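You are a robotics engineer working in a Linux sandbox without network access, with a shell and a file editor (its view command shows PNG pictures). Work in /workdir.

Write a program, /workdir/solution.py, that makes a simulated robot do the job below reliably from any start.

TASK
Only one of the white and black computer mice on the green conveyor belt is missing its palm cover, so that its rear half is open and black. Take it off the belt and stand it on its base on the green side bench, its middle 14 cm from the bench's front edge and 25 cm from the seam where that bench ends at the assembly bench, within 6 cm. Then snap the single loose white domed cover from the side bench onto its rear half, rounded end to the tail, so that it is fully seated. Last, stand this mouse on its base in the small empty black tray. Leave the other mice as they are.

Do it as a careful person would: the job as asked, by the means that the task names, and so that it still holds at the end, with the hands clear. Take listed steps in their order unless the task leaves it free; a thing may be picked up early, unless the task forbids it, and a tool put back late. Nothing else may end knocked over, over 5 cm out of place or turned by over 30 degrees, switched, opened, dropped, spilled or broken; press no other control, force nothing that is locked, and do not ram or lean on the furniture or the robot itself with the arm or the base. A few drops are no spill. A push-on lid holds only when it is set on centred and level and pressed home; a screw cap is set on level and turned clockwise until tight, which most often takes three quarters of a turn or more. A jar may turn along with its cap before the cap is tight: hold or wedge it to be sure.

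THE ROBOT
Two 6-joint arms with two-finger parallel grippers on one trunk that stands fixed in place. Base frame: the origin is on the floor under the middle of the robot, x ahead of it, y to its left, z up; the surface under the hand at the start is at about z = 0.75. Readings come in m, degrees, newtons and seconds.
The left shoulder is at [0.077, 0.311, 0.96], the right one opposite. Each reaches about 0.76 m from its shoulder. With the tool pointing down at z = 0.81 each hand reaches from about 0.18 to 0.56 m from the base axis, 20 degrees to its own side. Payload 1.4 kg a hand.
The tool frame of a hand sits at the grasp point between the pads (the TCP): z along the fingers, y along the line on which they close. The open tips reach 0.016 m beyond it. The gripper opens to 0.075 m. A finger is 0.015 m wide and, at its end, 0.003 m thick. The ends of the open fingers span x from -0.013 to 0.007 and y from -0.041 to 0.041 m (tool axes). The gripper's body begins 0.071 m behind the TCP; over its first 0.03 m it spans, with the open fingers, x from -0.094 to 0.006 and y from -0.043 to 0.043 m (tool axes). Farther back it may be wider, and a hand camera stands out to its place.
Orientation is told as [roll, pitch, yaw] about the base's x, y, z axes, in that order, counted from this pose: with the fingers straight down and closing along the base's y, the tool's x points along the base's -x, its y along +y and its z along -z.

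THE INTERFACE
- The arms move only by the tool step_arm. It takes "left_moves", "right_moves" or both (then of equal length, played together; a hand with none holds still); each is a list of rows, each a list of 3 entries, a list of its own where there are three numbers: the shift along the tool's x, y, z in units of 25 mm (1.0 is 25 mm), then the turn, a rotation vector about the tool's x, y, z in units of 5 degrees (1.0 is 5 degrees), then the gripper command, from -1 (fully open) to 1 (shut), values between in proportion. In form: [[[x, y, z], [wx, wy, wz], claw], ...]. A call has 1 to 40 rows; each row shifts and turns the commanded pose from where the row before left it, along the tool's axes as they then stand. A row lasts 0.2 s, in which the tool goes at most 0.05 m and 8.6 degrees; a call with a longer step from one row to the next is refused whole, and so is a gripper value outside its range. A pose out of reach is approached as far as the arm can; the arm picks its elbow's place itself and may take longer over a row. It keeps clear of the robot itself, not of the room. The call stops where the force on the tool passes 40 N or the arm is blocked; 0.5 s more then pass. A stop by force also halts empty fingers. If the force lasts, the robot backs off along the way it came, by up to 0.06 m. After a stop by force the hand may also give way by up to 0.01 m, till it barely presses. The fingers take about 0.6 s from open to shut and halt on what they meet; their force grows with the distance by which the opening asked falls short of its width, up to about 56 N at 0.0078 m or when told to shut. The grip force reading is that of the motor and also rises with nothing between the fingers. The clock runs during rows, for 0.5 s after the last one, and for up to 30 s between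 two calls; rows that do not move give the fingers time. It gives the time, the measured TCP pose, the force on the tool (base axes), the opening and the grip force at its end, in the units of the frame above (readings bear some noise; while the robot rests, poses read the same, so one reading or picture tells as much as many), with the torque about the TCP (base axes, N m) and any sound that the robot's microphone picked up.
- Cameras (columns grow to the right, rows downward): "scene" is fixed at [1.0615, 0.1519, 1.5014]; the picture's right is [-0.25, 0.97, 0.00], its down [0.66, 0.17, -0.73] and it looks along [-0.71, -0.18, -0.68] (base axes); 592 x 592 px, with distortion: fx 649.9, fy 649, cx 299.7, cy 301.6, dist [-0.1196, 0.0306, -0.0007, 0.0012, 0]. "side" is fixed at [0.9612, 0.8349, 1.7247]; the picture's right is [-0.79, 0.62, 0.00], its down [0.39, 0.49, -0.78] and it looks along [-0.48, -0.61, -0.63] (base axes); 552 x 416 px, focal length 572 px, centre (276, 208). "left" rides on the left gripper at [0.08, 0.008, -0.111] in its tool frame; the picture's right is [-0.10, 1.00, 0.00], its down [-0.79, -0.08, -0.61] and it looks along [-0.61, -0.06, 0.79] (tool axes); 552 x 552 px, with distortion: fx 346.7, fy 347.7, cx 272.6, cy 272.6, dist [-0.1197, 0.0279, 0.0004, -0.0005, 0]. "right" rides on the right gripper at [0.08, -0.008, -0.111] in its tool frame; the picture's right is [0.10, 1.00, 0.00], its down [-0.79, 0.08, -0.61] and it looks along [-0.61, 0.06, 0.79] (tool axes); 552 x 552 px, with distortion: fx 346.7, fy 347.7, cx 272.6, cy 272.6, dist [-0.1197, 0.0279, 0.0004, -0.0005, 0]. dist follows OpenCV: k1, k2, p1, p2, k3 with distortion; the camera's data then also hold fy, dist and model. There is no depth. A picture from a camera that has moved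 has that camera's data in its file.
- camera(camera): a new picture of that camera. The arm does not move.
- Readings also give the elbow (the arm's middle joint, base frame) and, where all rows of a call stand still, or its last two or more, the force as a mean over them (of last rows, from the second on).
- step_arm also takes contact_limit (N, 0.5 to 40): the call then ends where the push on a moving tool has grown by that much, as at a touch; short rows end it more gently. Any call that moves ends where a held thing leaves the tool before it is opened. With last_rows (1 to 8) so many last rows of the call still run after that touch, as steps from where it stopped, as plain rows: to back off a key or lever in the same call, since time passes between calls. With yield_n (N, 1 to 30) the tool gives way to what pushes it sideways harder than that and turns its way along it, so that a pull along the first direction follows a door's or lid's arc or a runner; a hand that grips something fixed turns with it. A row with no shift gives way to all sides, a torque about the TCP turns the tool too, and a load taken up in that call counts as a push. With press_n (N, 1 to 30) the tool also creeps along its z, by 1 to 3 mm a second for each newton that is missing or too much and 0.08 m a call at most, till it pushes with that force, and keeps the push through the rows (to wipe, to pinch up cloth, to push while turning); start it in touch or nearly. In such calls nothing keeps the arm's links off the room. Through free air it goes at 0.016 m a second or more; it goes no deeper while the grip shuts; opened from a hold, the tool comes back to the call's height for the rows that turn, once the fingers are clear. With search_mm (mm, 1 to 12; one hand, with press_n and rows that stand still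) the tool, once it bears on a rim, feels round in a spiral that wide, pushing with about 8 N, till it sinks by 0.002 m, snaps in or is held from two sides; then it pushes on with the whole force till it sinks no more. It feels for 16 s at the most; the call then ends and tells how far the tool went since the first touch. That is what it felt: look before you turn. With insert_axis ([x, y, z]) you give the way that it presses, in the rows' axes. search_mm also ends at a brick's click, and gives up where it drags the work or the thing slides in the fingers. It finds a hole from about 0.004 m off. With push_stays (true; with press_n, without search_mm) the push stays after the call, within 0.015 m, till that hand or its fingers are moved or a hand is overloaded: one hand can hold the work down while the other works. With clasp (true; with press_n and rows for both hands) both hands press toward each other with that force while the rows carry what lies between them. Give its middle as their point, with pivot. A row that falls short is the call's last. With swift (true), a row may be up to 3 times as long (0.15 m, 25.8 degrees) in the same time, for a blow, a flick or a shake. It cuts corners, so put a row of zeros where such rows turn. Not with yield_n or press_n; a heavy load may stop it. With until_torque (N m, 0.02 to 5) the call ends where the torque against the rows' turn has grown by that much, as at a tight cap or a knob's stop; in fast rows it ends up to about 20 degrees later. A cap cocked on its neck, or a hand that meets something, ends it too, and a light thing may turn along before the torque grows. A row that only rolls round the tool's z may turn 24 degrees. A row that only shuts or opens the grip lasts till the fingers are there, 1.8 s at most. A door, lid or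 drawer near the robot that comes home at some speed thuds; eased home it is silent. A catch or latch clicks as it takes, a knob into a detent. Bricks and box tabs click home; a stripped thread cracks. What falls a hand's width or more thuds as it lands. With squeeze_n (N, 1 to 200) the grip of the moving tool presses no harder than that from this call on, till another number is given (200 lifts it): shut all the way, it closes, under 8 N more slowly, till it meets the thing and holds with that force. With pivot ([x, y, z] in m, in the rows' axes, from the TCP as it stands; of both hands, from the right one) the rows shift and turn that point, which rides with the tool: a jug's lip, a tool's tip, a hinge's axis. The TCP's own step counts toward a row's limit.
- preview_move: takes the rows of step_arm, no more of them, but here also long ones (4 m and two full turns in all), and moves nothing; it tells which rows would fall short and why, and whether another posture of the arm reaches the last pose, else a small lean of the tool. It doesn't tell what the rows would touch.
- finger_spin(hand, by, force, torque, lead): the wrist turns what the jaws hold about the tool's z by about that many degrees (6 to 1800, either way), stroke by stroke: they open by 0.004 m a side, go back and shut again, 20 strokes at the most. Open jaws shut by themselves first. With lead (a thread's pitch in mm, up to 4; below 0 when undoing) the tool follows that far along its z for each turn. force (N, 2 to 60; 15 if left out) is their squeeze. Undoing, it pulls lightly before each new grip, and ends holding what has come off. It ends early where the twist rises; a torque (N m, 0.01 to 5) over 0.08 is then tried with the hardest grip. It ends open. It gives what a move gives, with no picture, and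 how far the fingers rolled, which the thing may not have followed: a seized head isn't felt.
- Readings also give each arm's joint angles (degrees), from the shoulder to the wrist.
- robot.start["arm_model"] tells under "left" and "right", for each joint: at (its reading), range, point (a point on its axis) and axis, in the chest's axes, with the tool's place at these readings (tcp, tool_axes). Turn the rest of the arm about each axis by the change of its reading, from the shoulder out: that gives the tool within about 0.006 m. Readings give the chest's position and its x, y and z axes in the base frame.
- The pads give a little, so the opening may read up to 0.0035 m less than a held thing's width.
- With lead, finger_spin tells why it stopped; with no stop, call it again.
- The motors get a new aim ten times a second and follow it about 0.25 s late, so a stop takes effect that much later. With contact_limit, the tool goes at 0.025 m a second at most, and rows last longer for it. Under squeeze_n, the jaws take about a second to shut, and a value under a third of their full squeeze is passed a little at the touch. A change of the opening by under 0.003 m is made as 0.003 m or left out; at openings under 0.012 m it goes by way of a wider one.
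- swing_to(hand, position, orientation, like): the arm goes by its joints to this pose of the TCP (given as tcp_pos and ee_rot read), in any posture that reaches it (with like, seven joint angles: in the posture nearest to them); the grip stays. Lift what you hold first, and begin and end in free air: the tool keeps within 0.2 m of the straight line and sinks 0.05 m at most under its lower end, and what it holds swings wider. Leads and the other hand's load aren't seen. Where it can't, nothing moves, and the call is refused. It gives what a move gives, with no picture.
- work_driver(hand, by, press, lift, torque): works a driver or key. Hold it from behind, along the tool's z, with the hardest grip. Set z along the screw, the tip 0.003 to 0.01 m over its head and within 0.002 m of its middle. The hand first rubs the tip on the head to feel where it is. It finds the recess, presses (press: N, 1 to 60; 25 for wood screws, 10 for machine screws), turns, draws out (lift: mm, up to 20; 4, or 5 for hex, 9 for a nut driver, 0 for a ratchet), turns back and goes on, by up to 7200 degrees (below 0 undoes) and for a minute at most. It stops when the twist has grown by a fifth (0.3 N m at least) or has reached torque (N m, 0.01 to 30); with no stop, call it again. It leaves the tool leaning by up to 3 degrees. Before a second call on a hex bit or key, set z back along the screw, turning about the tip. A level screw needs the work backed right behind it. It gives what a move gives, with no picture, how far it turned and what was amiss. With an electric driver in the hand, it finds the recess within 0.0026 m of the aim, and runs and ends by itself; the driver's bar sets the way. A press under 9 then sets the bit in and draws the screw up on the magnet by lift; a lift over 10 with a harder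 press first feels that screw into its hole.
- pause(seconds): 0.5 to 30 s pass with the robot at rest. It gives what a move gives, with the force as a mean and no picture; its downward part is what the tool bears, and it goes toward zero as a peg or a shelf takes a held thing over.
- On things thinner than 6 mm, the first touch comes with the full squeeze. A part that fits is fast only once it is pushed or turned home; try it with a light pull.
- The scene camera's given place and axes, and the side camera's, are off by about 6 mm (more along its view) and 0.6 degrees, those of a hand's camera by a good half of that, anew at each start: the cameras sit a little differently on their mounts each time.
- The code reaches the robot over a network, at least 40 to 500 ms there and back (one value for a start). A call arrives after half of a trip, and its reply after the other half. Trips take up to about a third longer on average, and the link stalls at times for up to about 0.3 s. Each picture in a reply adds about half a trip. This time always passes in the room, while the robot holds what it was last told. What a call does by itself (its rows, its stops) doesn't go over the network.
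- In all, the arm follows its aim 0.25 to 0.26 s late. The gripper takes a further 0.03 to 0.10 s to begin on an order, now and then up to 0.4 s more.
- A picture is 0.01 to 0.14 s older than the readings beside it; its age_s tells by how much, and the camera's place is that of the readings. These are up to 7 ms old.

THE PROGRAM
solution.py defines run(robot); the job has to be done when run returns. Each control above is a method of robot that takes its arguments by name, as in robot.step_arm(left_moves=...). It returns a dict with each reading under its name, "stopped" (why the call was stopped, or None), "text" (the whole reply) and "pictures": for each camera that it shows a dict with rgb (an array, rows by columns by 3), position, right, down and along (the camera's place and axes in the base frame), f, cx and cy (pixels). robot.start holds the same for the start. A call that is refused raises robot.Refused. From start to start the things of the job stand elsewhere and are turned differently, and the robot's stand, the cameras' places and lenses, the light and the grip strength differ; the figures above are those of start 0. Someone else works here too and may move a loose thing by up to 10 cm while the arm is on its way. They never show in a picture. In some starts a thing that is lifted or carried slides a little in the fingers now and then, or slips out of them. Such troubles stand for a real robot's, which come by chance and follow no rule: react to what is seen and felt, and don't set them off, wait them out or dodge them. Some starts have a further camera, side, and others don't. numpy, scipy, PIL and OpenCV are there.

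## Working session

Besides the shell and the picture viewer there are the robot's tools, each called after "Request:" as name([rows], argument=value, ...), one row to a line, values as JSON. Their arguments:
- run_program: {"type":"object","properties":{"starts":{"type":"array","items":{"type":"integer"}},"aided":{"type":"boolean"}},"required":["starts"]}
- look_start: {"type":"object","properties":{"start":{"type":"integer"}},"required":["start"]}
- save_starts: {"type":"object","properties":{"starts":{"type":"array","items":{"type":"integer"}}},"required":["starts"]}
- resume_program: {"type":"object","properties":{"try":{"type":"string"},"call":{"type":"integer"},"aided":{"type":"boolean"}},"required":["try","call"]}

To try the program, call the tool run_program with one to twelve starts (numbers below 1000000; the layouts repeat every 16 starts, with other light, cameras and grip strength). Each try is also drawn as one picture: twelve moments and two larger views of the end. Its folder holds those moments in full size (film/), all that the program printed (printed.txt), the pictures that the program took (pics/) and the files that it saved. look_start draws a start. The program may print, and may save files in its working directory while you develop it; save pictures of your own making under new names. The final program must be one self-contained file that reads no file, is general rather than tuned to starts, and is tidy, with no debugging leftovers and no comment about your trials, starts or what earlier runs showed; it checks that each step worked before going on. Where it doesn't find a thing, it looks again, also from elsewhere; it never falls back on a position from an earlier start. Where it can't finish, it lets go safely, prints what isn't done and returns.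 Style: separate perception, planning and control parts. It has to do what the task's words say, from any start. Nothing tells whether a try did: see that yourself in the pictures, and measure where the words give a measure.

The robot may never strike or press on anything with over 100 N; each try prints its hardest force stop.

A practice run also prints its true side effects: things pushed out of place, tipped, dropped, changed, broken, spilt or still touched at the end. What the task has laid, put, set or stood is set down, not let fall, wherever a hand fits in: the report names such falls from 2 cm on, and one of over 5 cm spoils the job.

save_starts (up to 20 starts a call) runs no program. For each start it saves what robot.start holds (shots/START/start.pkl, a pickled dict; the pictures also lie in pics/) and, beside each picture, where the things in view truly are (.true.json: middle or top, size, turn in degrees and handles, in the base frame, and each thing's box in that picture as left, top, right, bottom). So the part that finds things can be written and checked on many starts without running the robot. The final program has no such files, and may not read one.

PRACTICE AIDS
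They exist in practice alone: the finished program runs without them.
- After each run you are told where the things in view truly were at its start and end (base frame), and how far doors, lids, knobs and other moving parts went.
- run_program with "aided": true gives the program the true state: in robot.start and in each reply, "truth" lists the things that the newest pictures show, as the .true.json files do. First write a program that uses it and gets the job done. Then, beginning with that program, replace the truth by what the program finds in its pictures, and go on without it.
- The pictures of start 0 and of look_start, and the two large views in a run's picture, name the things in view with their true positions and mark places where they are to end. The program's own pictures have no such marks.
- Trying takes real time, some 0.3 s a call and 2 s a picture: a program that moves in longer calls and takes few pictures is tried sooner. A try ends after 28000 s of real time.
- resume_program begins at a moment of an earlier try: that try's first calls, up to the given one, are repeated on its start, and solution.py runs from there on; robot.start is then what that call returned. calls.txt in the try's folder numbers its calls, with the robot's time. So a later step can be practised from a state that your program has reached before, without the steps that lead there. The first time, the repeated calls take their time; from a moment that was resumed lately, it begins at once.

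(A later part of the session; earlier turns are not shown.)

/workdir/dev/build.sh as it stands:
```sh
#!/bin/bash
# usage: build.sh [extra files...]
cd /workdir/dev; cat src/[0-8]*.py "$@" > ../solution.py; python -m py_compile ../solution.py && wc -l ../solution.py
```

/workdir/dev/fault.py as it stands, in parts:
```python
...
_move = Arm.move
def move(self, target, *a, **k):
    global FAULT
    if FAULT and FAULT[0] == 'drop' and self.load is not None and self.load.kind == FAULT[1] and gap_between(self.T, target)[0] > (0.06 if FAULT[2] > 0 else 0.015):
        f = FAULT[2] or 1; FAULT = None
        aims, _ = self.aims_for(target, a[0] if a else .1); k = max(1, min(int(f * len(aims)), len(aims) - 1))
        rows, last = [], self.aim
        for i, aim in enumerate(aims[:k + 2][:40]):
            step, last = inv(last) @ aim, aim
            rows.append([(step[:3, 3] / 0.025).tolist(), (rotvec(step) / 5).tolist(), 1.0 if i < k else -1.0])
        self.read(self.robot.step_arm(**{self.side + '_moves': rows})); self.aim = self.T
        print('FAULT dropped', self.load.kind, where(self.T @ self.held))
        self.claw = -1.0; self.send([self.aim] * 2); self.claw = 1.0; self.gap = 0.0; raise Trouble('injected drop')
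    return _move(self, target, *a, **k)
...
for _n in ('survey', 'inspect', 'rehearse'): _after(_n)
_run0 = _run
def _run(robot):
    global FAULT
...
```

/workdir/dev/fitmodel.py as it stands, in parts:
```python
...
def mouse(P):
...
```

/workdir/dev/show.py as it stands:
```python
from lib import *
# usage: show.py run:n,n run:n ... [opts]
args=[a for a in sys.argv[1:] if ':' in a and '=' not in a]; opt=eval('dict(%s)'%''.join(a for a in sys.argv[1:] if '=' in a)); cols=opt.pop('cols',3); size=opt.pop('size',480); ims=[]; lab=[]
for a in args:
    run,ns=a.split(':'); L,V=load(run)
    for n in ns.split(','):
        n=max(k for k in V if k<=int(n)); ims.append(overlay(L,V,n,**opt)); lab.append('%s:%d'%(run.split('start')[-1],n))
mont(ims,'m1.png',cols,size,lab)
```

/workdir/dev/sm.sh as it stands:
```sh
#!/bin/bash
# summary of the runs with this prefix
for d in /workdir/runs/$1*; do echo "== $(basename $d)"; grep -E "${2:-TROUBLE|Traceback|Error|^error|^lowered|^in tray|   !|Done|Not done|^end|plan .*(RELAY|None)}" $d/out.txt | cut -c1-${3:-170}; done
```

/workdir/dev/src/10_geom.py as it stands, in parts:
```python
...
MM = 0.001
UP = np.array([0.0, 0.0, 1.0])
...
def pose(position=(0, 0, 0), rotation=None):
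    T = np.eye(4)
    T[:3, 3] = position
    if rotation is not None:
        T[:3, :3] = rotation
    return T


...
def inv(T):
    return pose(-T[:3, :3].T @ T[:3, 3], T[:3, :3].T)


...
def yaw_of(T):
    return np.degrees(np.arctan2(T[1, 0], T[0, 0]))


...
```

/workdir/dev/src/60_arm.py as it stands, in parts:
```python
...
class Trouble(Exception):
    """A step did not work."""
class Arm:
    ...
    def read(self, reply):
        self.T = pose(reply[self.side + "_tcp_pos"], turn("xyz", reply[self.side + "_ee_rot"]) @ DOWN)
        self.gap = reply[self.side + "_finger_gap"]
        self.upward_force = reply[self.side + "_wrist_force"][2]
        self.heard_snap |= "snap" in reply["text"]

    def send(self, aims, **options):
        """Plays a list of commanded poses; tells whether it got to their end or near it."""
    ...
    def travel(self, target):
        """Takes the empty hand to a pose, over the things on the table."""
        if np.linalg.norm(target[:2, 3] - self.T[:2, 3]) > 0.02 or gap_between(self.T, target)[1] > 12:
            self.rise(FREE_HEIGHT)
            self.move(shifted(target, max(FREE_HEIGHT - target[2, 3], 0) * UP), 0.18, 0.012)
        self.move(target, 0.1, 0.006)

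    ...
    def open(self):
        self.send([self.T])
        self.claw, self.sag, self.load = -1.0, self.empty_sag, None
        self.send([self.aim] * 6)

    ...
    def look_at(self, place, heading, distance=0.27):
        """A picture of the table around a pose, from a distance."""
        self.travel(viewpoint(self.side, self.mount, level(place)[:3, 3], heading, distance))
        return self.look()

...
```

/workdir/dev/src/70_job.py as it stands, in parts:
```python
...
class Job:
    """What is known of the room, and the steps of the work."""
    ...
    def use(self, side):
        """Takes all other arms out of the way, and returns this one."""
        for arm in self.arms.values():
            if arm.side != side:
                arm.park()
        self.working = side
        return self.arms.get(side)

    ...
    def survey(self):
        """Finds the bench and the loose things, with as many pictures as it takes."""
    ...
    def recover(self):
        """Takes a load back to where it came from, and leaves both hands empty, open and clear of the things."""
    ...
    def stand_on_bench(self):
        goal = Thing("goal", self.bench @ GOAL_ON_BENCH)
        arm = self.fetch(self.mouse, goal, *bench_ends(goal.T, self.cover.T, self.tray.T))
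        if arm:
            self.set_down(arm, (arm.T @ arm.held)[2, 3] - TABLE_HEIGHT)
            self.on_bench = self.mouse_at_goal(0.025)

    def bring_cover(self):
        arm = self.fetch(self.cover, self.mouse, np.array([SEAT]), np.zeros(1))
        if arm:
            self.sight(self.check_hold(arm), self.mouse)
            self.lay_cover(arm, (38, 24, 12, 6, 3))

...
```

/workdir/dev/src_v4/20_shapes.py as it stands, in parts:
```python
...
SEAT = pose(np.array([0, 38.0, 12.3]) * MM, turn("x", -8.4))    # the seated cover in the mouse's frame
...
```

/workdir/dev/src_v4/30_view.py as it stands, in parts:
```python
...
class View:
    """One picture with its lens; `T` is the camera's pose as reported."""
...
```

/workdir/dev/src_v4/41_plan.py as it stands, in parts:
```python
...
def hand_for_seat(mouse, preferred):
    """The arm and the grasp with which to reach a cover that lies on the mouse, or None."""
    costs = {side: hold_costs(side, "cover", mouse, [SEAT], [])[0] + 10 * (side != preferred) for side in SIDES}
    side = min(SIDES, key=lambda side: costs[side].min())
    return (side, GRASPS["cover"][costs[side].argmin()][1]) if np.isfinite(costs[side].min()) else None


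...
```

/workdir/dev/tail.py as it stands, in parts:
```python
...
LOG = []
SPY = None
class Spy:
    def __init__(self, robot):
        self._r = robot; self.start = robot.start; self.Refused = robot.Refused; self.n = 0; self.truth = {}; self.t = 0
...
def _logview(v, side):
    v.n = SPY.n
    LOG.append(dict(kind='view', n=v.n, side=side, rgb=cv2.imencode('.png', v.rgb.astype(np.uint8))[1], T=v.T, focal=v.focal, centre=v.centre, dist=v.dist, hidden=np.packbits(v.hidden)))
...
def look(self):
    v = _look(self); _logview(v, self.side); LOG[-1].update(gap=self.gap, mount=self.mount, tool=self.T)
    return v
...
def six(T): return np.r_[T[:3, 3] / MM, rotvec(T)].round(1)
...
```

Request:
run_program(starts=[0,1])

```text
start 0: the program ran to its end; ended at 351 s after 191 calls; force stops 0; side effects: none; picture: runs/025_start0/film.png
truly, at the start (base frame, m): loose-covered mouse middle [0.583, 0.174, 0.772], turned 64.0 degrees; side bench top [0.34, 0.08, 0.75], turned -90.0 degrees; black tray top [0.318, -0.278, 0.754], turned 28.0 degrees; bag of light guides middle [0.355, 0.5, 0.798], turned -90.0 degrees; white palm cover middle [0.34, -0.07, 0.762], turned -90.0 degrees; black parts tray middle [0.318, -0.278, 0.76], turned 28.0 degrees; frosted light guide middle [0.515, -0.215, 0.757], turned -81.0 degrees; left mouse button middle [0.554, 0.639, 0.78], turned to -0.0 degrees (shut 0.0, open 1.0); frosted light guide middle [0.53, -0.238, 0.759], turned 0.0 degrees; left mouse button middle [0.558, -0.024, 0.78], turned to -0.0 degrees (shut 0.0, open 1.0); frosted light guide middle [0.543, -0.225, 0.752], turned -157.0 degrees; frosted light guide middle [0.545, -0.239, 0.758], turned -134.0 degrees; yellow thumb button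 middle [0.568, -0.04, 0.775], slid to -0.0 (shut 0.0, open 0.001); scroll wheel middle [0.555, -0.004, 0.777], turned to -0.0 degrees (shut 0.0, open 360.0); right mouse button middle [0.562, 0.674, 0.78], turned to -0.0 degrees (shut 0.0, open 1.0); frosted light guide middle [0.548, -0.251, 0.76], turned -110.0 degrees
truly, at the end (base frame, m): loose-covered mouse middle [0.32, -0.278, 0.773], turned 20.0 degrees; side bench top [0.34, 0.08, 0.75], turned -90.0 degrees; black tray top [0.318, -0.278, 0.754], turned 28.0 degrees; bag of light guides middle [0.355, 0.5, 0.798], turned -90.0 degrees; right mouse button middle [0.312, -0.309, 0.781], turned to -0.0 degrees (shut 0.0, open 1.0); scroll wheel middle [0.331, -0.311, 0.778], turned to -0.0 degrees (shut 0.0, open 360.0); yellow speed button middle [0.323, -0.287, 0.788], slid to -0.0 (shut 0.0, open 0.001); left mouse button middle [0.346, -0.297, 0.781], turned to -0.0 degrees (shut 0.0, open 1.0); frosted light guide middle [0.316, -0.268, 0.782], turned 20.0 degrees; yellow thumb button middle [0.353, -0.279, 0.776], slid to -0.0 (shut 0.0, open 0.001); black parts tray middle [0.318, -0.278, 0.76], turned 28.0 degrees; white palm cover middle [0.306, -0.242, 0.778], turned 21.0 degrees; right mouse button middle [0.574, 0.318, 0.78], turned to -0.0 degrees (shut 0.0, open 1.0); scroll wheel middle [0.566, 0.3, 0.777], turned to -0.0 degrees (shut 0.0, open 360.0); frosted light guide middle [0.53, -0.238, 0.759], turned 0.0 degrees; frosted light guide middle [0.556, -0.268, 0.761], turned -111.0 degrees
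truly, parts that move: left mouse button turns from 0 (shut) to 1 (open) degrees: -0 at the start, -0 to -0 on the way, -0 at the end; left mouse button turns from 0 (shut) to 1 (open) degrees: -0 at the start, -0 to -0 on the way, -0 at the end; yellow thumb button slides from 0 (shut) to 1 (open) mm: -0 at the start, -0 to -0 on the way, -0 at the end; scroll wheel turns from 0 (shut) to 360 (open) degrees: -0 at the start, -0 to -0 on the way, -0 at the end; right mouse button turns from 0 (shut) to 1 (open) degrees: -0 at the start, -0 to -0 on the way, -0 at the end; left mouse button turns from 0 (shut) to 1 (open) degrees: -0 at the start, -0 to -0 on the way, -0 at the end; yellow speed button slides from 0 (shut) to 1 (open) mm: -0 at the start, -0 to -0 on the way, -0 at the end; right mouse button turns from 0 (shut) to 1 (open) degrees: -0 at the start, -0 to -0 on the way, -0 at the end
Looking again, because injected drop
Done.
end 191 t=351

start 1: the program ran to its end; ended at 1539 s after 329 calls; force stops 0; side effects: none; picture: runs/025_start1/film.png
truly, at the start (base frame, m): loose-covered mouse middle [0.527, 0.21, 0.772], turned -153.0 degrees; side bench top [0.29, 0.13, 0.75], turned -90.0 degrees; black tray top [0.233, -0.307, 0.754], turned 3.0 degrees; bag of light guides middle [0.305, 0.55, 0.798], turned -90.0 degrees; frosted light guide middle [0.465, -0.165, 0.757], turned -81.0 degrees; frosted light guide middle [0.48, -0.188, 0.759], turned 0.0 degrees; frosted light guide middle [0.495, -0.189, 0.758], turned -134.0 degrees; frosted light guide middle [0.505, -0.214, 0.77], turned -180.0 degrees; frosted light guide middle [0.498, -0.201, 0.76], turned -110.0 degrees; frosted light guide middle [0.493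, -0.175, 0.752], turned -157.0 degrees; white palm cover middle [0.29, -0.02, 0.762], turned -90.0 degrees; frosted light guide middle [0.506, -0.218, 0.761], turned -111.0 degrees; frosted light guide middle [0.52, -0.202, 0.767], turned 52.0 degrees; frosted light guide middle [0.512, -0.224, 0.754], turned -131.0 degrees; frosted light guide middle [0.52, -0.225, 0.762], turned -8.0 degrees; frosted light guide middle [0.55, -0.192, 0.766], turned -148.0 degrees
truly, at the end (base frame, m): loose-covered mouse middle [0.302, 0.119, 0.769], turned -127.0 degrees; side bench top [0.29, 0.13, 0.75], turned -90.0 degrees; black tray top [0.233, -0.307, 0.754], turned 3.0 degrees; bag of light guides middle [0.305, 0.55, 0.798], turned -90.0 degrees; black parts tray middle [0.233, -0.307, 0.76], turned 3.0 degrees; right mouse button middle [0.524, 0.368, 0.78], turned to -0.0 degrees (shut 0.0, open 1.0); scroll wheel middle [0.516, 0.35, 0.777], turned to -0.0 degrees (shut 0.0, open 360.0); left mouse button middle [0.524, 0.332, 0.78], turned to -0.0 degrees (shut 0.0, open 1.0); yellow speed button middle [0.541, 0.35, 0.787], slid to -0.0 (shut 0.0, open 0.001); finished mouse middle [0.551, 0.35, 0.772], turned -90.0 degrees; yellow thumb button middle [0.538, 0.319, 0.775], slid to -0.0 (shut 0.0, open 0.001); frosted light guide middle [0.561, 0.35, 0.781], turned -90.0 degrees; frosted light guide middle [0.544, 0.698, 0.781], turned -104.0 degrees; white palm cover middle [0.589, 0.35, 0.777], turned -90.0 degrees; finished mouse middle [0.534, 0.7, 0.772], turned -104.0 degrees; right mouse button middle [0.292, 0.149, 0.777], turned to -0.0 degrees (shut 0.0, open 1.0)
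truly, parts that move: right mouse button turns from 0 (shut) to 1 (open) degrees: -0 at the start, -0 to -0 on the way, -0 at the end; scroll wheel turns from 0 (shut) to 360 (open) degrees: -0 at the start, -0 to -0 on the way, -0 at the end; left mouse button turns from 0 (shut) to 1 (open) degrees: -0 at the start, -0 to -0 on the way, -0 at the end; yellow speed button slides from 0 (shut) to 1 (open) mm: -0 at the start, -0 to -0 on the way, -0 at the end; left mouse button turns from 0 (shut) to 1 (open) degrees: -0 at the start, -0 to -0 on the way, -0 at the end; yellow thumb button slides from 0 (shut) to 1 (open) mm: -0 at the start, -0 to -0 on the way, -0 at the end; scroll wheel turns from 0 (shut) to 360 (open) degrees: -0 at the start, -0 to -0 on the way, -0 at the end; right mouse button turns from 0 (shut) to 1 (open) degrees: -0 at the start, -0 to -0 on the way, -0 at the end
Looking again, because injected drop
Looking again, because the cover is not where it was
Looking again, because the open mouse is not in sight
Looking again, because the open mouse is not in sight
Looking again, because the open mouse is not in sight
Looking again, because the open mouse is not in sight
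Looking again, because the open mouse is not in sight
Looking again, because the open mouse is
```

```bash
cd /workdir/dev; ./sm.sh 025 'FAULT|TROUBLE|Traceback|^error|^lowered|^in tray|   !|Done|Not done|^end|plan|^#|    \?' 170
```

```text
== 025_start0
FAULT /workdir/runs/025_start0 ('drop', 'cover', 0.5)
# 0 t=0 survey
    ? 3 mouse 0.52 ['(611 295 749 h0 l0)', '(597 -17 750 h-15 l0)'] 6.2s
    ? 3 open mouse 0.52 ['(595 169 750 h153 l0)'] 5.7s
    ? 3 tray 0.52 ['(328 -282 748 h117 l0)'] 2.5s
    ? 3 cover 0.52 ['(354 -73 749 h-3 l0)', '(644 297 750 h-1 l0)', '(629 -30 750 h-13 l0)'] 3.3s
# 3 t=7 stand_on_bench
  plan 3 open mouse (595 169 750 h153 l0) left y23 h-89 t16 -> (360 87 750 h149 l0) z22  room 30
    ? 6 open mouse 0.045 ['(588 173 756 h154 l2)'] 0.3s
    ? 6 mouse 0.045 ['(602 298 759 h0 l2)'] 0.3s
    ? 6 mouse 0.045 ['(594 -14 749 h-14 l2)'] 0.3s
  plan 6 open mouse (588 173 756 h154 l2) left y23 h-89 t16 -> (360 87 750 h149 l0) z22  room 40
lowered 35 expected 22 went 18 F [0.3, 0.8, 2.7, 2.9, 4.2]
# 39 t=82 bring_cover
  plan 39 cover (354 -73 749 h-3 l0) right y24 h89 t0 -> (329 107 765 h149 l10) z50  room 51
    ? 44 cover 0.045 ['(338 -61 749 h1 l0)'] 0.1s
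    ? 44 open mouse 0.045 ['(352 101 754 h150 l0)'] 0.3s
  plan 44 cover (338 -61 749 h1 l0) right y24 h89 t0 -> (319 120 767 h150 l8) z50  room 36
# 44 t=97 rehearse
    ? 47 open mouse 0.045 ['(358 102 753 h150 l2)'] 0.2s
    ? 47 cover 0.045 ['(342 -61 746 h1 l1)'] 0.1s
  plan 50 cover (342 -61 746 h1 l1) right y24 h89 t0 -> (327 122 767 h150 l7) z50  room 38
FAULT dropped cover (333 56 801 h88 l1)
   TROUBLE 64 injected drop ['bring_cover', 'fetch', 'move']
# 64 t=135 recover
# 67 t=140 survey
    ? 70 mouse 0.52 ['(611 295 749 h0 l0)', '(597 -17 750 h-15 l0)'] 6.2s
    ? 70 open mouse 0.52 ['(374 90 749 h148 l0)'] 5.7s
    ? 70 tray 0.52 ['(328 -282 748 h117 l0)'] 2.6s
    ? 70 cover 0.52 ['(644 297 750 h-1 l0)', '(629 -30 750 h-13 l0)'] 3.2s
    ? 71 cover 0.52 ['(644 291 749 h0 l0)', '(629 -37 750 h-19 l0)'] 4.4s
    ? 74 cover 0.52 ['(330 46 750 h72 l2)'] 5.4s
# 74 t=178 bring_cover
  plan 74 cover (330 46 750 h72 l2) right y24 h89 t0 -> (342 110 761 h148 l8) z44  room 51
    ? 77 cover 0.045 ['(331 40 751 h72 l1)'] 0.1s
    ? 77 open mouse 0.045 ['(355 103 753 h150 l1)'] 0.3s
  plan 77 cover (331 40 751 h72 l1) right y24 h89 t0 -> (322 121 766 h150 l7) z50  room 52
# 77 t=189 rehearse
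    ? 80 open mouse 0.045 ['(360 102 754 h150 l1)'] 0.3s
    ? 80 cover 0.045 ['(336 40 749 h72 l1)'] 0.2s
  plan 83 cover (336 40 749 h72 l1) right y24 h89 t0 -> (326 122 766 h150 l7) z50  room 51
# 100 t=223 lay_cover
# 120 t=247 seat_cover
error 122 [ 0.2  0.   1.1  0.3 -0.4  0.2] True
# 122 t=249 press
   ! 133 step_arm ['heard: snap']
error 142 [ 0.1  0.1 -0.5 -0.2 -0.2  0.4] True
# 142 t=278 stand_in_tray
  plan 142 mouse (360 104 753 h150 l1) right y20 h89 t0 -> (327 -282 752 h109 l0) z36  room 27
    ? 145 mouse 0.045 ['(358 103 754 h150 l1)'] 0.3s
  plan 145 mouse (358 103 754 h150 l1) right y20 h89 t0 -> (327 -282 752 h109 l0) z36  room 28
# 145 t=284 rehearse
    ? 148 tray 0.045 ['(320 -277 754 h119 l0)'] 0.1s
  plan 151 mouse (358 103 754 h150 l1) right y20 h89 t0 -> (320 -273 756 h111 l0) z36  room 28
lowered 182 expected 32 went 34 F [0.4, 0.3, 0.8, 0.9, 4.0]
in tray [ 1.3 -1.7  1.3 -0.2 -1.2 -7.5] True
Done.
end 191 t=351
== 025_start1
FAULT /workdir/runs/025_start1 ('drop', 'cover', 0.9)
# 0 t=0 survey
    ? 3 mouse 0.52 ['(549 343 749 h0 l0)', '(537 30 749 h-14 l0)'] 7.0s
    ? 3 open mouse 0.52 ['(527 205 750 h-62 l0)'] 6.6s
    ? 3 tray 0.52 ['(233 -314 749 h92 l0)'] 3.3s
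    ? 3 cover 0.52 ['(293 -26 749 h0 l0)', '(567 21 750 h-13 l0)', '(580 348 750 h-2 l0)'] 3.8s
# 3 t=6 stand_on_bench
  plan 3 open mouse (527 205 750 h-62 l0) left y20 h89 t8 -> (295 133 750 h-38 l0) z22  room 33
    ? 6 open mouse 0.045 ['(520 217 752 h-62 l3)'] 0.3s
    ? 6 mouse 0.045 ['(542 354 754 h0 l3)'] 0.4s
    ? 6 mouse 0.045 ['(533 41 744 h-14 l3)'] 0.3s
  plan 6 open mouse (520 217 752 h-62 l3) left y20 h89 t8 -> (295 133 750 h-38 l0) z22  room 27
lowered 36 expected 21 went 21 F [-1.4, 1.1, 0.5, 2.8, 4.1]
# 40 t=82 bring_cover
  plan 40 cover (293 -26 749 h0 l0) left y24 h89 t8 -> (324 110 760 h-38 l11) z50  room 21
    ? 44 cover 0.045 ['(292 -5 746 h0 l1)'] 0.1s
    ? 44 open mouse 0.045 ['(296 138 755 h-38 l3)'] 0.3s
  plan 44 cover (292 -5 746 h0 l1) left y24 h89 t8 -> (326 114 765 h-38 l11) z50  room 20
# 44 t=89 rehearse
    ? 47 open mouse 0.045 ['(291 138 748 h-38 l3)'] 0.2s
    ? 47 cover 0.045 [] 0.1s
    ? 50 cover 0.045 ['(293 -4 745 h0 l2)'] 0.2s
  plan 53 cover (293 -4 745 h0 l2) left y24 h89 t8 -> (323 111 765 h-38 l12) z50  room 19
FAULT dropped cover (322 110 805 h-38 l2)
   TROUBLE 68 injected drop ['bring_cover', 'fetch', 'move']
# 68 t=124 recover
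# 70 t=131 survey
    ? 73 mouse 0.52 ['(549 343 749 h0 l0)', '(537 30 749 h-14 l0)'] 7.5s
    ? 73 open mouse 0.52 [] 6.8s
    ? 73 mouse 0.52 ['(549 343 749 h0 l0)', '(537 30 749 h-14 l0)'] 6.8s
    ? 73 tray 0.52 ['(233 -314 749 h93 l0)'] 3.3s
    ? 73 cover 0.52 ['(567 21 750 h-13 l0)', '(580 348 750 h-2 l0)'] 3.8s
    ? 74 open mouse 0.52 [] 6.6s
    ? 74 mouse 0.52 ['(550 344 750 h0 l0)', '(538 29 750 h-14 l0)', '(295 119 749 h-39 l0)'] 7.4s
# 74 t=138 seat_cover
    ? 77 mouse 0.045 ['(291 137 749 h-39 l3)'] 0.3s
error 80 [ 1.6 -9.2  7.7  2.8  6.1  1.4] False
# 97 t=204 lay_cover
    ? 109 cover 0.04 [] 0.1s
   TROUBLE 109 the cover is not where it was ['lay_cover', 'check_hold', 'sight']
   TROUBLE 109 the cover is not where it was ['seat_cover', 'g', 'lay_cover', 'check_hold', 'sight']
# 109 t=219 recover
lowered 118 expected 8 went 5 F [2.5, 2.4, 4.3, 5.3]
# 121 t=234 survey
    ? 124 mouse 0.52 ['(549 343 749 h0 l0)', '(537 30 749 h-14 l0)'] 6.7s
    ? 124 open mouse 0.52 [] 5.9s
    ? 124 mouse 0.52 ['(549 343 749 h0 l0)', '(537 30 749 h-14 l0)'] 6.7s
    ? 124 tray 0.52 ['(233 -314 749 h92 l0)'] 2.8s
    ? 124 cover 0.52 ['(567 21 750 h-13 l0)', '(580 348 750 h-2 l0)'] 3.5s
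    ? 125 open mouse 0.52 [] 6.6s
    ? 125 mouse 0.52 ['(550 344 750 h0 l0)', '(538 29 750 h-14 l0)'] 6.6s
    ? 125 cover 0.52 ['(587 335 749 h-6 l0)', '(574 6 750 h-19 l0)'] 3.6s
    ? 128 open mouse 0.52 [] 8.0s
    ? 128 mouse 0.52 ['(487 334 746 h4 l5)'] 7.2s
    ? 128 cover 0.52 ['(311 81 747 h-43 l12)'] 4.3s
    ? 132 open mouse 0.52 [] 7.5s
    ? 132 mouse 0.52 ['(534 358 750 h0 l3)', '(527 46 743 h-14 l3)'] 7.2s
    ? 135 open mouse 0.52 [] 10.0s
    ? 135 mouse 0.52 ['(532 59 740 h-14 l3)'] 8.8s
    ? 139 open mouse 0.52 [] 4.7s
    ? 139 mouse 0.52 ['(493 57 738 h-10 l3)'] 5.6s
    ? 142 open mouse 0.52 [] 10.9s
    ? 142 mouse 0.52 ['(529 32 747 h-11 l2)'] 10.3s
    ? 146 open mouse 0.52 [] 5.0s
    ? 146 mouse 0.52 ['(537 346 741 h0 l3)'] 6.7s
   TROUBLE 146 the open mouse is not in sight ['survey']
# 146 t=420 recover
# 146 t=420 survey
    ? 148 mouse 0.52 ['(549 343 749 h0 l0)', '(537 30 749 h-14 l0)'] 6.7s
    ? 148 open mouse 0.52 [] 6.3s
    ? 148 mouse 0.52 ['(549 343 749 h0 l0)', '(537 30 749 h-14 l0)'] 6.1s
    ? 148 tray 0.52 ['(233 -314 749 h92 l0)'] 2.9s
    ? 148 cover 0.52 ['(567 21 750 h-13 l0)', '(580 348 750 h-2 l0)'] 3.2s
    ? 149 open mouse 0.52 [] 5.6s
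    ? 149 mouse 0.52 ['(550 344 750 h0 l0)', '(538 29 750 h-14 l0)'] 6.4s
    ? 149 cover 0.52 ['(587 335 749 h-6 l0)', '(574 6 750 h-19 l0)'] 3.4s
    ? 152 open mouse 0.52 [] 6.8s
    ? 152 mouse 0.52 ['(485 333 747 h4 l5)'] 6.9s
    ? 152 cover 0.52 ['(311 81 746 h-42 l11)'] 4.4s
    ? 156 open mouse 0.52 [] 6.8s
    ? 156 mouse 0.52 ['(535 357 749 h0 l3)', '(527 46 743 h-14 l3)'] 6.0s
    ? 159 open mouse 0.52 [] 8.4s
    ? 159 mouse 0.52 ['(533 60 740 h-14 l3)'] 10.2s
    ? 163 open mouse 0.52 [] 5.6s
    ? 163 mouse 0.52 ['(494 58 738 h-10 l3)'] 5.3s
    ? 166 open mouse 0.52 [] 8.9s
    ? 166 mouse 0.52 ['(529 31 748 h-11 l2)'] 9.2s
    ? 170 open mouse 0.52 [] 4.7s
    ? 170 mouse 0.52 ['(537 346 741 h0 l3)'] 5.0s
   TROUBLE 170 the open mouse is not in sight ['survey']
# 170 t=606 recover
# 170 t=606 survey
    ? 172 mouse 0.52 ['(549 343 749 h0 l0)', '(537 30 749 h-14 l0)'] 6.2s
    ? 172 open mouse 0.52 [] 6.0s
    ? 172 mouse 0.52 ['(549 343 749 h0 l0)', '(537 30 749 h-14 l0)'] 6.5s
    ? 172 tray 0.52 ['(233 -314 749 h93 l0)'] 2.6s
    ? 172 cover 0.52 ['(567 21 750 h-13 l0)', '(580 348 750 h-2 l0)'] 2.9s
    ? 173 open mouse 0.52 [] 5.1s
    ? 173 mouse 0.52 ['(550 344 750 h0 l0)', '(538 29 750 h-14 l0)'] 6.3s
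    ? 173 cover 0.52 ['(587 335 749 h-6 l0)', '(574 6 750 h-19 l0)'] 4.2s
    ? 176 open mouse 0.52 [] 7.0s
    ? 176 mouse 0.52 ['(490 332 746 h4 l5)'] 7.3s
    ? 176 cover 0.52 ['(315 82 745 h-43 l9)'] 4.0s
    ? 180 open mouse 0.52 [] 8.7s
    ? 180 mouse 0.52 ['(534 356 750 h0 l3)', '(526 45 743 h-14 l3)'] 9.0s
    ? 183 open mouse 0.52 [] 8.8s
    ? 183 mouse 0.52 ['(535 61 739 h-14 l3)'] 8.9s
    ? 187 open mouse 0.52 [] 5.5s
    ? 187 mouse 0.52 ['(495 56 738 h-10 l3)'] 5.9s
    ? 190 open mouse 0.52 [] 10.3s
    ? 190 mouse 0.52 ['(528 32 747 h-11 l2)'] 11.7s
    ? 194 open mouse 0.52 [] 5.7s
    ? 194 mouse 0.52 ['(537 346 741 h0 l3)'] 6.0s
   TROUBLE 194 the open mouse is not in sight ['survey']
# 194 t=797 recover
# 194 t=797 survey
    ? 196 mouse 0.52 ['(549 343 749 h0 l0)', '(537 30 749 h-14 l0)'] 7.8s
    ? 196 open mouse 0.52 [] 6.5s
    ? 196 mouse 0.52 ['(549 343 749 h0 l0)', '(537 30 749 h-14 l0)'] 6.5s
    ? 196 tray 0.52 ['(233 -314 749 h93 l0)'] 2.9s
    ? 196 cover 0.52 ['(567 21 750 h-13 l0)', '(580 348 750 h-2 l0)'] 3.5s
    ? 197 open mouse 0.52 [] 4.5s
    ? 197 mouse 0.52 ['(550 344 750 h0 l0)', '(538 29 750 h-14 l0)'] 5.7s
    ? 197 cover 0.52 ['(587 334 749 h-6 l0)', '(574 7 750 h-19 l0)'] 2.3s
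    ? 200 open mouse 0.52 [] 5.3s
    ? 200 mouse 0.52 ['(486 331 747 h4 l5)'] 5.7s
    ? 200 cover 0.52 ['(311 80 747 h-42 l11)'] 2.7s
    ? 204 open mouse 0.52 [] 6.7s
    ? 204 mouse 0.52 ['(534 357 749 h0 l3)', '(526 46 743 h-14 l3)'] 6.3s
    ? 207 open mouse 0.52 [] 7.9s
    ? 207 mouse 0.52 ['(532 61 741 h-14 l3)'] 9.2s
    ? 211 open mouse 0.52 [] 4.6s
    ? 211 mouse 0.52 ['(495 59 737 h-10 l3)'] 4.7s
    ? 214 open mouse 0.52 [] 5.2s
    ? 214 mouse 0.52 ['(529 32 747 h-11 l2)'] 5.7s
    ? 218 open mouse 0.52 [] 3.3s
    ? 218 mouse 0.52 ['(537 346 741 h0 l3)'] 3.4s
   TROUBLE 218 the open mouse is not in sight ['survey']
# 218 t=967 recover
# 218 t=967 survey
    ? 220 mouse 0.52 ['(549 343 749 h0 l0)', '(537 30 749 h-14 l0)'] 4.7s
    ? 220 open mouse 0.52 [] 4.7s
    ? 220 mouse 0.52 ['(549 343 749 h0 l0)', '(537 30 749 h-14 l0)'] 5.3s
    ? 220 tray 0.52 ['(233 -314 749 h92 l0)'] 1.9s
    ? 220 cover 0.52 ['(567 21 750 h-13 l0)', '(580 348 750 h-2 l0)'] 3.4s
    ? 221 open mouse 0.52 [] 4.2s
    ? 221 mouse 0.52 ['(550 344 750 h0 l0)', '(538 29 750 h-14 l0)'] 5.3s
    ? 221 cover 0.52 ['(587 335 749 h-6 l0)', '(574 6 750 h-19 l0)'] 2.7s
    ? 224 open mouse 0.52 [] 5.5s
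    ? 224 mouse 0.52 ['(488 335 745 h4 l5)'] 4.6s
    ? 224 cover 0.52 ['(313 83 745 h-43 l9)'] 2.3s
    ? 228 open mouse 0.52 [] 5.1s
    ? 228 mouse 0.52 ['(534 358 750 h0 l3)', '(526 46 743 h-14 l3)'] 5.7s
    ? 231 open mouse 0.52 [] 6.8s
    ? 231 mouse 0.52 ['(532 59 740 h-14 l3)'] 8.8s
    ? 235 open mouse 0.52 [] 6.4s
    ? 235 mouse 0.52 ['(495 60 738 h-10 l2)'] 7.0s
    ? 238 open mouse 0.52 [] 9.4s
    ? 238 mouse 0.52 ['(530 30 747 h-11 l2)'] 10.1s
    ? 242 open mouse 0.52 [] 4.7s
    ? 242 mouse 0.52 ['(536 347 741 h0 l3)'] 5.2s
   TROUBLE 242 the open mouse is not in sight ['survey']
# 242 t=1132 recover
# 242 t=1132 survey
    ? 244 mouse 0.52 ['(549 343 749 h0 l0)', '(537 30 749 h-14 l0)'] 4.3s
    ? 244 open mouse 0.52 [] 3.7s
    ? 244 mouse 0.52 ['(549 343 749 h0 l0)', '(537 30 749 h-14 l0)'] 5.4s
    ? 244 tray 0.52 ['(233 -314 749 h93 l0)'] 2.9s
    ? 244 cover 0.52 ['(567 21 750 h-13 l0)', '(580 348 750 h-2 l0)'] 3.4s
    ? 245 open mouse 0.52 [] 5.4s
    ? 245 mouse 0.52 ['(550 344 750 h0 l0)', '(538 29 750 h-14 l0)'] 4.9s
    ? 245 cover 0.52 ['(587 335 749 h-6 l0)', '(574 6 750 h-19 l0)'] 3.2s
    ? 248 open mouse 0.52 [] 4.8s
    ? 248 mouse 0.52 ['(490 335 744 h4 l5)'] 5.8s
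    ? 248 cover 0.52 ['(314 83 745 h-43 l9)'] 2.8s
    ? 252 open mouse 0.52 [] 5.8s
    ? 252 mouse 0.52 ['(534 356 749 h0 l3)', '(526 45 742 h-14 l3)'] 5.6s
    ? 255 open mouse 0.52 [] 7.2s
    ? 255 mouse 0.52 ['(533 61 741 h-14 l3)'] 6.3s
    ? 259 open mouse 0.52 [] 3.7s
    ? 259 mouse 0.52 ['(494 58 737 h-10 l3)'] 3.9s
    ? 262 open mouse 0.52 [] 6.5s
    ? 262 mouse 0.52 ['(528 32 747 h-11 l2)'] 6.1s
    ? 266 open mouse 0.52 [] 3.6s
    ? 266 mouse 0.52 ['(537 346 742 h0 l3)'] 3.4s
   TROUBLE 266 the open mouse is not in sight ['survey']
# 266 t=1288 recover
# 266 t=1288 survey
    ? 268 mouse 0.52 ['(549 343 749 h0 l0)', '(537 30 749 h-14 l0)', '(303 111 749 h-40 l0)'] 6.6s
    ? 268 open mouse 0.52 [] 5.1s
    ? 268 mouse 0.52 ['(549 343 749 h0 l0)', '(537 30 749 h-14 l0)', '(303 111 749 h-40 l0)'] 4.8s
    ? 268 tray 0.52 ['(233 -314 749 h93 l0)'] 2.8s
# 268 t=1298 seat_cover
    ? 271 mouse 0.045 ['(297 132 750 h-38 l2)'] 0.3s
error 274 [ 4.2  2.7 -2.4  9.4  4.3  0.2] False
# 288 t=1337 lay_cover
    ? 294 cover 0.04 [] 0.1s
   TROUBLE 294 the cover is not where it was ['lay_cover', 'check_hold', 'sight']
   TROUBLE 294 the cover is not where it was ['seat_cover', 'g', 'lay_cover', 'check_hold', 'sight']
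# 294 t=1344 recover
lowered 300 expected 8 went 1 F [5.4, 5.6, 7.6, 7.8]
# 303 t=1355 survey
    ? 306 mouse 0.52 ['(549 343 749 h0 l0)', '(537 30 749 h-14 l0)'] 7.0s
    ? 306 open mouse 0.52 [] 6.1s
    ? 306 mouse 0.52 ['(549 343 749 h0 l0)', '(537 30 749 h-14 l0)'] 6.9s
    ? 306 tray 0.52 ['(233 -314 749 h93 l0)'] 3.1s
    ? 306 cover 0.52 ['(567 21 750 h-13 l0)', '(580 348 750 h-2 l0)', '(327 87 749 h64 l0)'] 3.7s
    ? 307 open mouse 0.52 [] 5.9s
    ? 307 mouse 0.52 ['(550 344 750 h0 l0)', '(538 29 750 h-14 l0)'] 5.8s
    ? 310 open mouse 0.52 [] 6.0s
    ? 310 mouse 0.52 ['(488 332 746 h4 l5)'] 5.2s
    ? 314 open mouse 0.52 [] 7.4s
    ? 314 mouse 0.52 ['(535 357 750 h0 l3)', '(526 46 743 h-14 l3)'] 8.2s
    ? 317 open mouse 0.52 [] 8.6s
    ? 317 mouse 0.52 ['(534 60 740 h-14 l3)'] 8.3s
    ? 321 open mouse 0.52 [] 4.6s
    ? 321 mouse 0.52 ['(493 58 738 h-9 l3)'] 4.5s
    ? 324 open mouse 0.52 [] 9.6s
    ? 324 mouse 0.52 ['(530 30 747 h-11 l2)'] 9.3s
    ? 328 open mouse 0.52 [] 5.5s
    ? 328 mouse 0.52 ['(537 347 741 h0 l3)'] 5.8s
   TROUBLE 328 the open mouse is not in sight ['survey']
# 328 t=1525 recover
Not done: laying the cover on the mouse; snapping the cover home; standing the mouse in the tray
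end 329 t=1538
```

```bash
cd /workdir/dev; export OMP_NUM_THREADS=1 OPENBLAS_NUM_THREADS=1; sed -n '/^# 74 /,/^# 121 /p' ../runs/025_start1/out.txt | grep -v '^    ?' | cut -c1-130; python show.py 025_start1:77,80,92,97,100,104,109,128,274 size=420
```

```text
# 74 t=138 seat_cover
      . 80 cover ['0.66/109', '0.75/119'] [ 0.9 -6.8 11.2  2.2  7.   2.3]
      . 80 open mouse ['0.97/144', '0.97/144'] [-0.6  2.7  3.4 -0.6  0.9  0.8]
error 80 [ 1.6 -9.2  7.7  2.8  6.1  1.4] False
      . 85 cover ['0.73/129', '0.74/129'] [-0.9  1.   0.2  1.3  1.6  1.4]
      . 89 cover ['0.69/134', '0.70/133'] [ 0.4  3.1 -2.1  2.3  0.6  1.5]
      . 92 cover ['0.73/134', '0.73/136'] [-0.1  0.5 -0.7  0.7  0.5  0.8]
      . 94 cover ['0.78/108', '0.82/107'] [-2.1 -2.5  2.1 -0.6  0.4  1. ]
      . 96 cover ['0.82/106', '0.81/107', '0.82/106'] [-0.1  0.1  0.1  0.   0.  -0.1]
      . 97 cover ['0.83/106', '0.85/106', '0.84/106'] [-0.1  0.   0.   0.   0.  -0. ]
      . 97 open mouse ['0.97/220', '0.96/220'] [-1.3  2.   3.6  0.1  1.1  0.7]
# 97 t=204 lay_cover
      . 103 cover ['0.65/108', '0.70/113', '0.43/106'] [-4.  -5.   5.5  2.   0.6  1.5]
      . 103 open mouse ['0.30/200', '0.96/170'] [ 1.1  6.   0.2 -1.8 -7.5 -4. ]
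      . 109 cover ['0.16/114', '0.45/109', '0.06/112'] None
   TROUBLE 109 the cover is not where it was ['lay_cover', 'check_hold', 'sight']
   TROUBLE 109 the cover is not where it was ['seat_cover', 'g', 'lay_cover', 'check_hold', 'sight']
Looking again, because the cover is not where it was
# 109 t=219 recover
lowered 118 expected 8 went 5 F [2.5, 2.4, 4.3, 5.3]
# 121 t=234 survey
```

View /workdir/dev/m1.png

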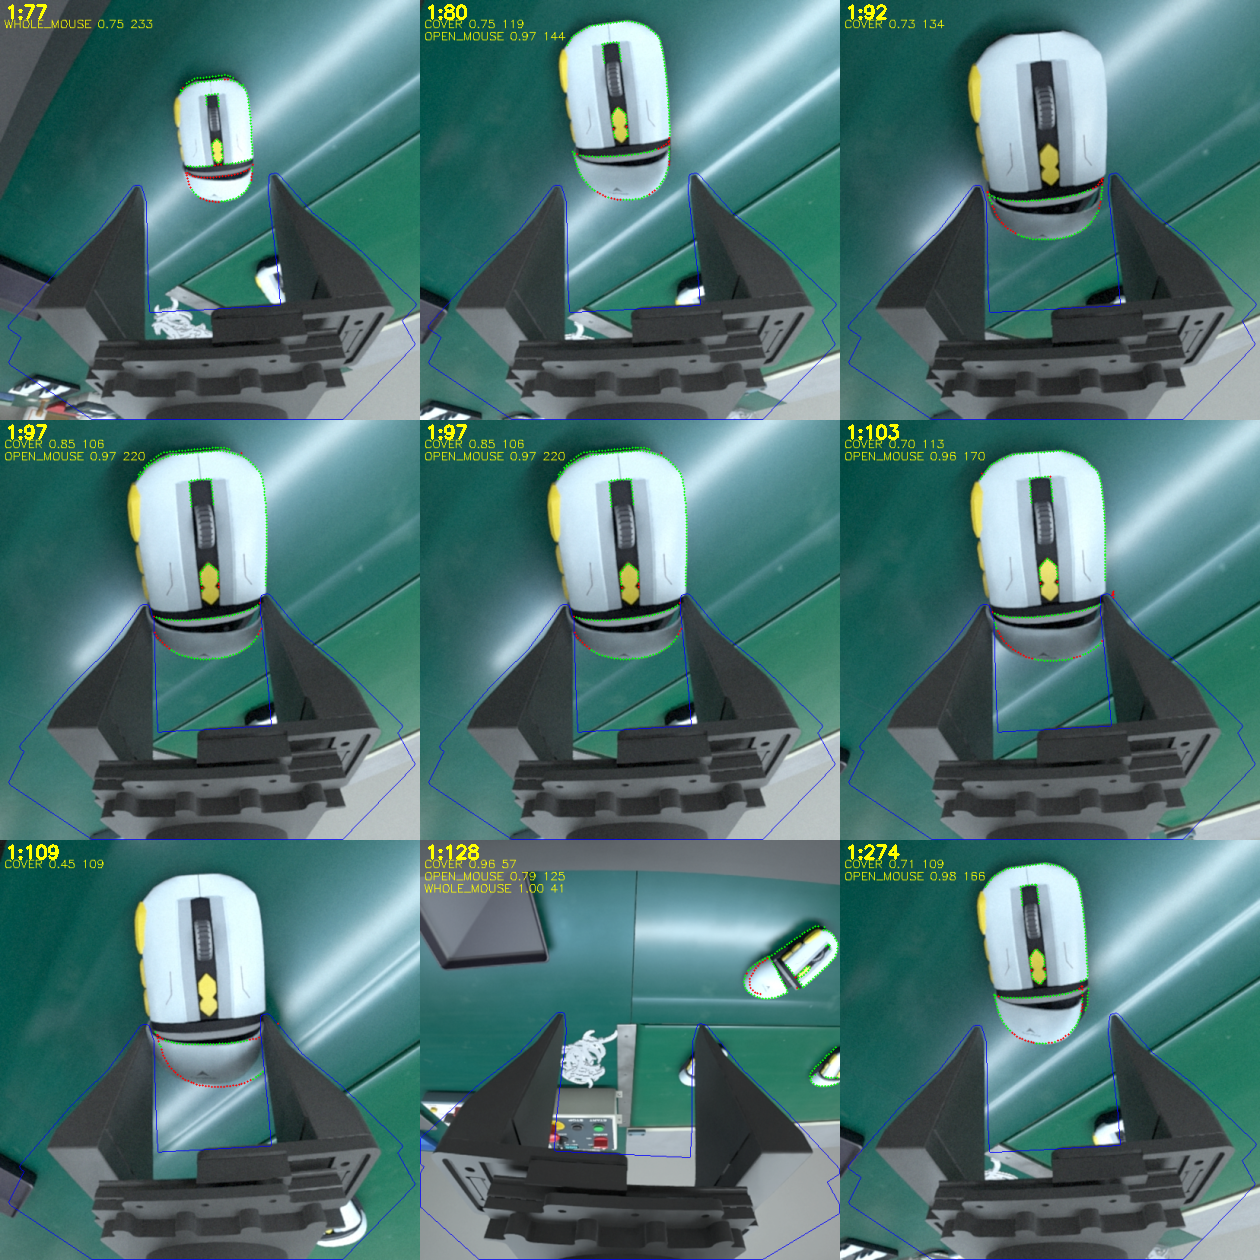

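```bash
cd /workdir/dev; export OMP_NUM_THREADS=1 OPENBLAS_NUM_THREADS=1; python - <<'E'
s=open('fault.py').read()
s=s.replace('''def move(self, target, *a, **k):
    global FAULT
''','''def move(self, target, *a, **k):
    global FAULT
    if FAULT and FAULT[0] == 'lay' and any(x.name == 'lay_cover' for x in traceback.extract_stack()):
        _move(self, target, *a, **k)
        if (self.T @ self.held)[2, 3] - JOB.mouse.T[2, 3] - SEAT[2, 3] > (FAULT[1] + 4) * MM: return
        FAULT = None; print('FAULT dropped in lay', six(inv(JOB.mouse.T @ SEAT) @ self.T @ self.held))
        self.claw = -1.0; self.send([self.aim] * 3); self.claw = 1.0; self.gap = 0.0; raise Trouble('injected drop')
''')
s=s.replace("_run0 = _run\n","_init = Job.__init__\ndef __init__(self, robot):\n    global JOB; JOB = self; _init(self, robot)\nJob.__init__ = __init__\n_run0 = _run\n")
open('fault.py','w').write(s)
E
cat > exp5.py <<'E'

def _run0(robot):
    job = Job(robot); job.survey()
    while not job.on_bench: job.stand_on_bench()
    try:
        while not job.covered: job.bring_cover()
    except Trouble: pass
    job.recover(); side = job.working; job.use(None); print('MOUSE', SPY.n)
    LOG.append(dict(kind='mouse', T=job.mouse.T, bench=job.bench, n=SPY.n, side=side))
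    for name in ('scene', 'side'):
        if name in robot.start['pictures']: _logview(View(robot.camera(camera=name)['pictures'][name]), name)
    arm = job.use(side)
    for h in (90, 0, 180, -90):
        arm.look_at(job.mouse.T @ pose((0, .03, 0)), yaw_of(job.mouse.T) + h, 0.24)
    hand = hand_for_seat(job.mouse.T, side)
    arm.travel(pose(0.07 * UP) @ job.mouse.T @ SEAT @ hand[1]); arm.look()
E
cat > faults.py <<'E'
FAULTS = {2: ('drop', 'cover', .7), 3: ('drop', 'cover', .8), 4: ('drop', 'cover', .9), 5: ('drop', 'cover', .65), 6: ('drop', 'cover', .75), 7: ('drop', 'cover', .85),
          8: ('drop', 'cover', .6), 9: ('lay', 38), 10: ('lay', 24), 11: ('lay', 12), 12: ('lay', 38), 13: ('drop', 'cover', 1.0)}
E
./build.sh tail.py fault.py faults.py exp5.py
```

```text
1590 ../solution.py
```

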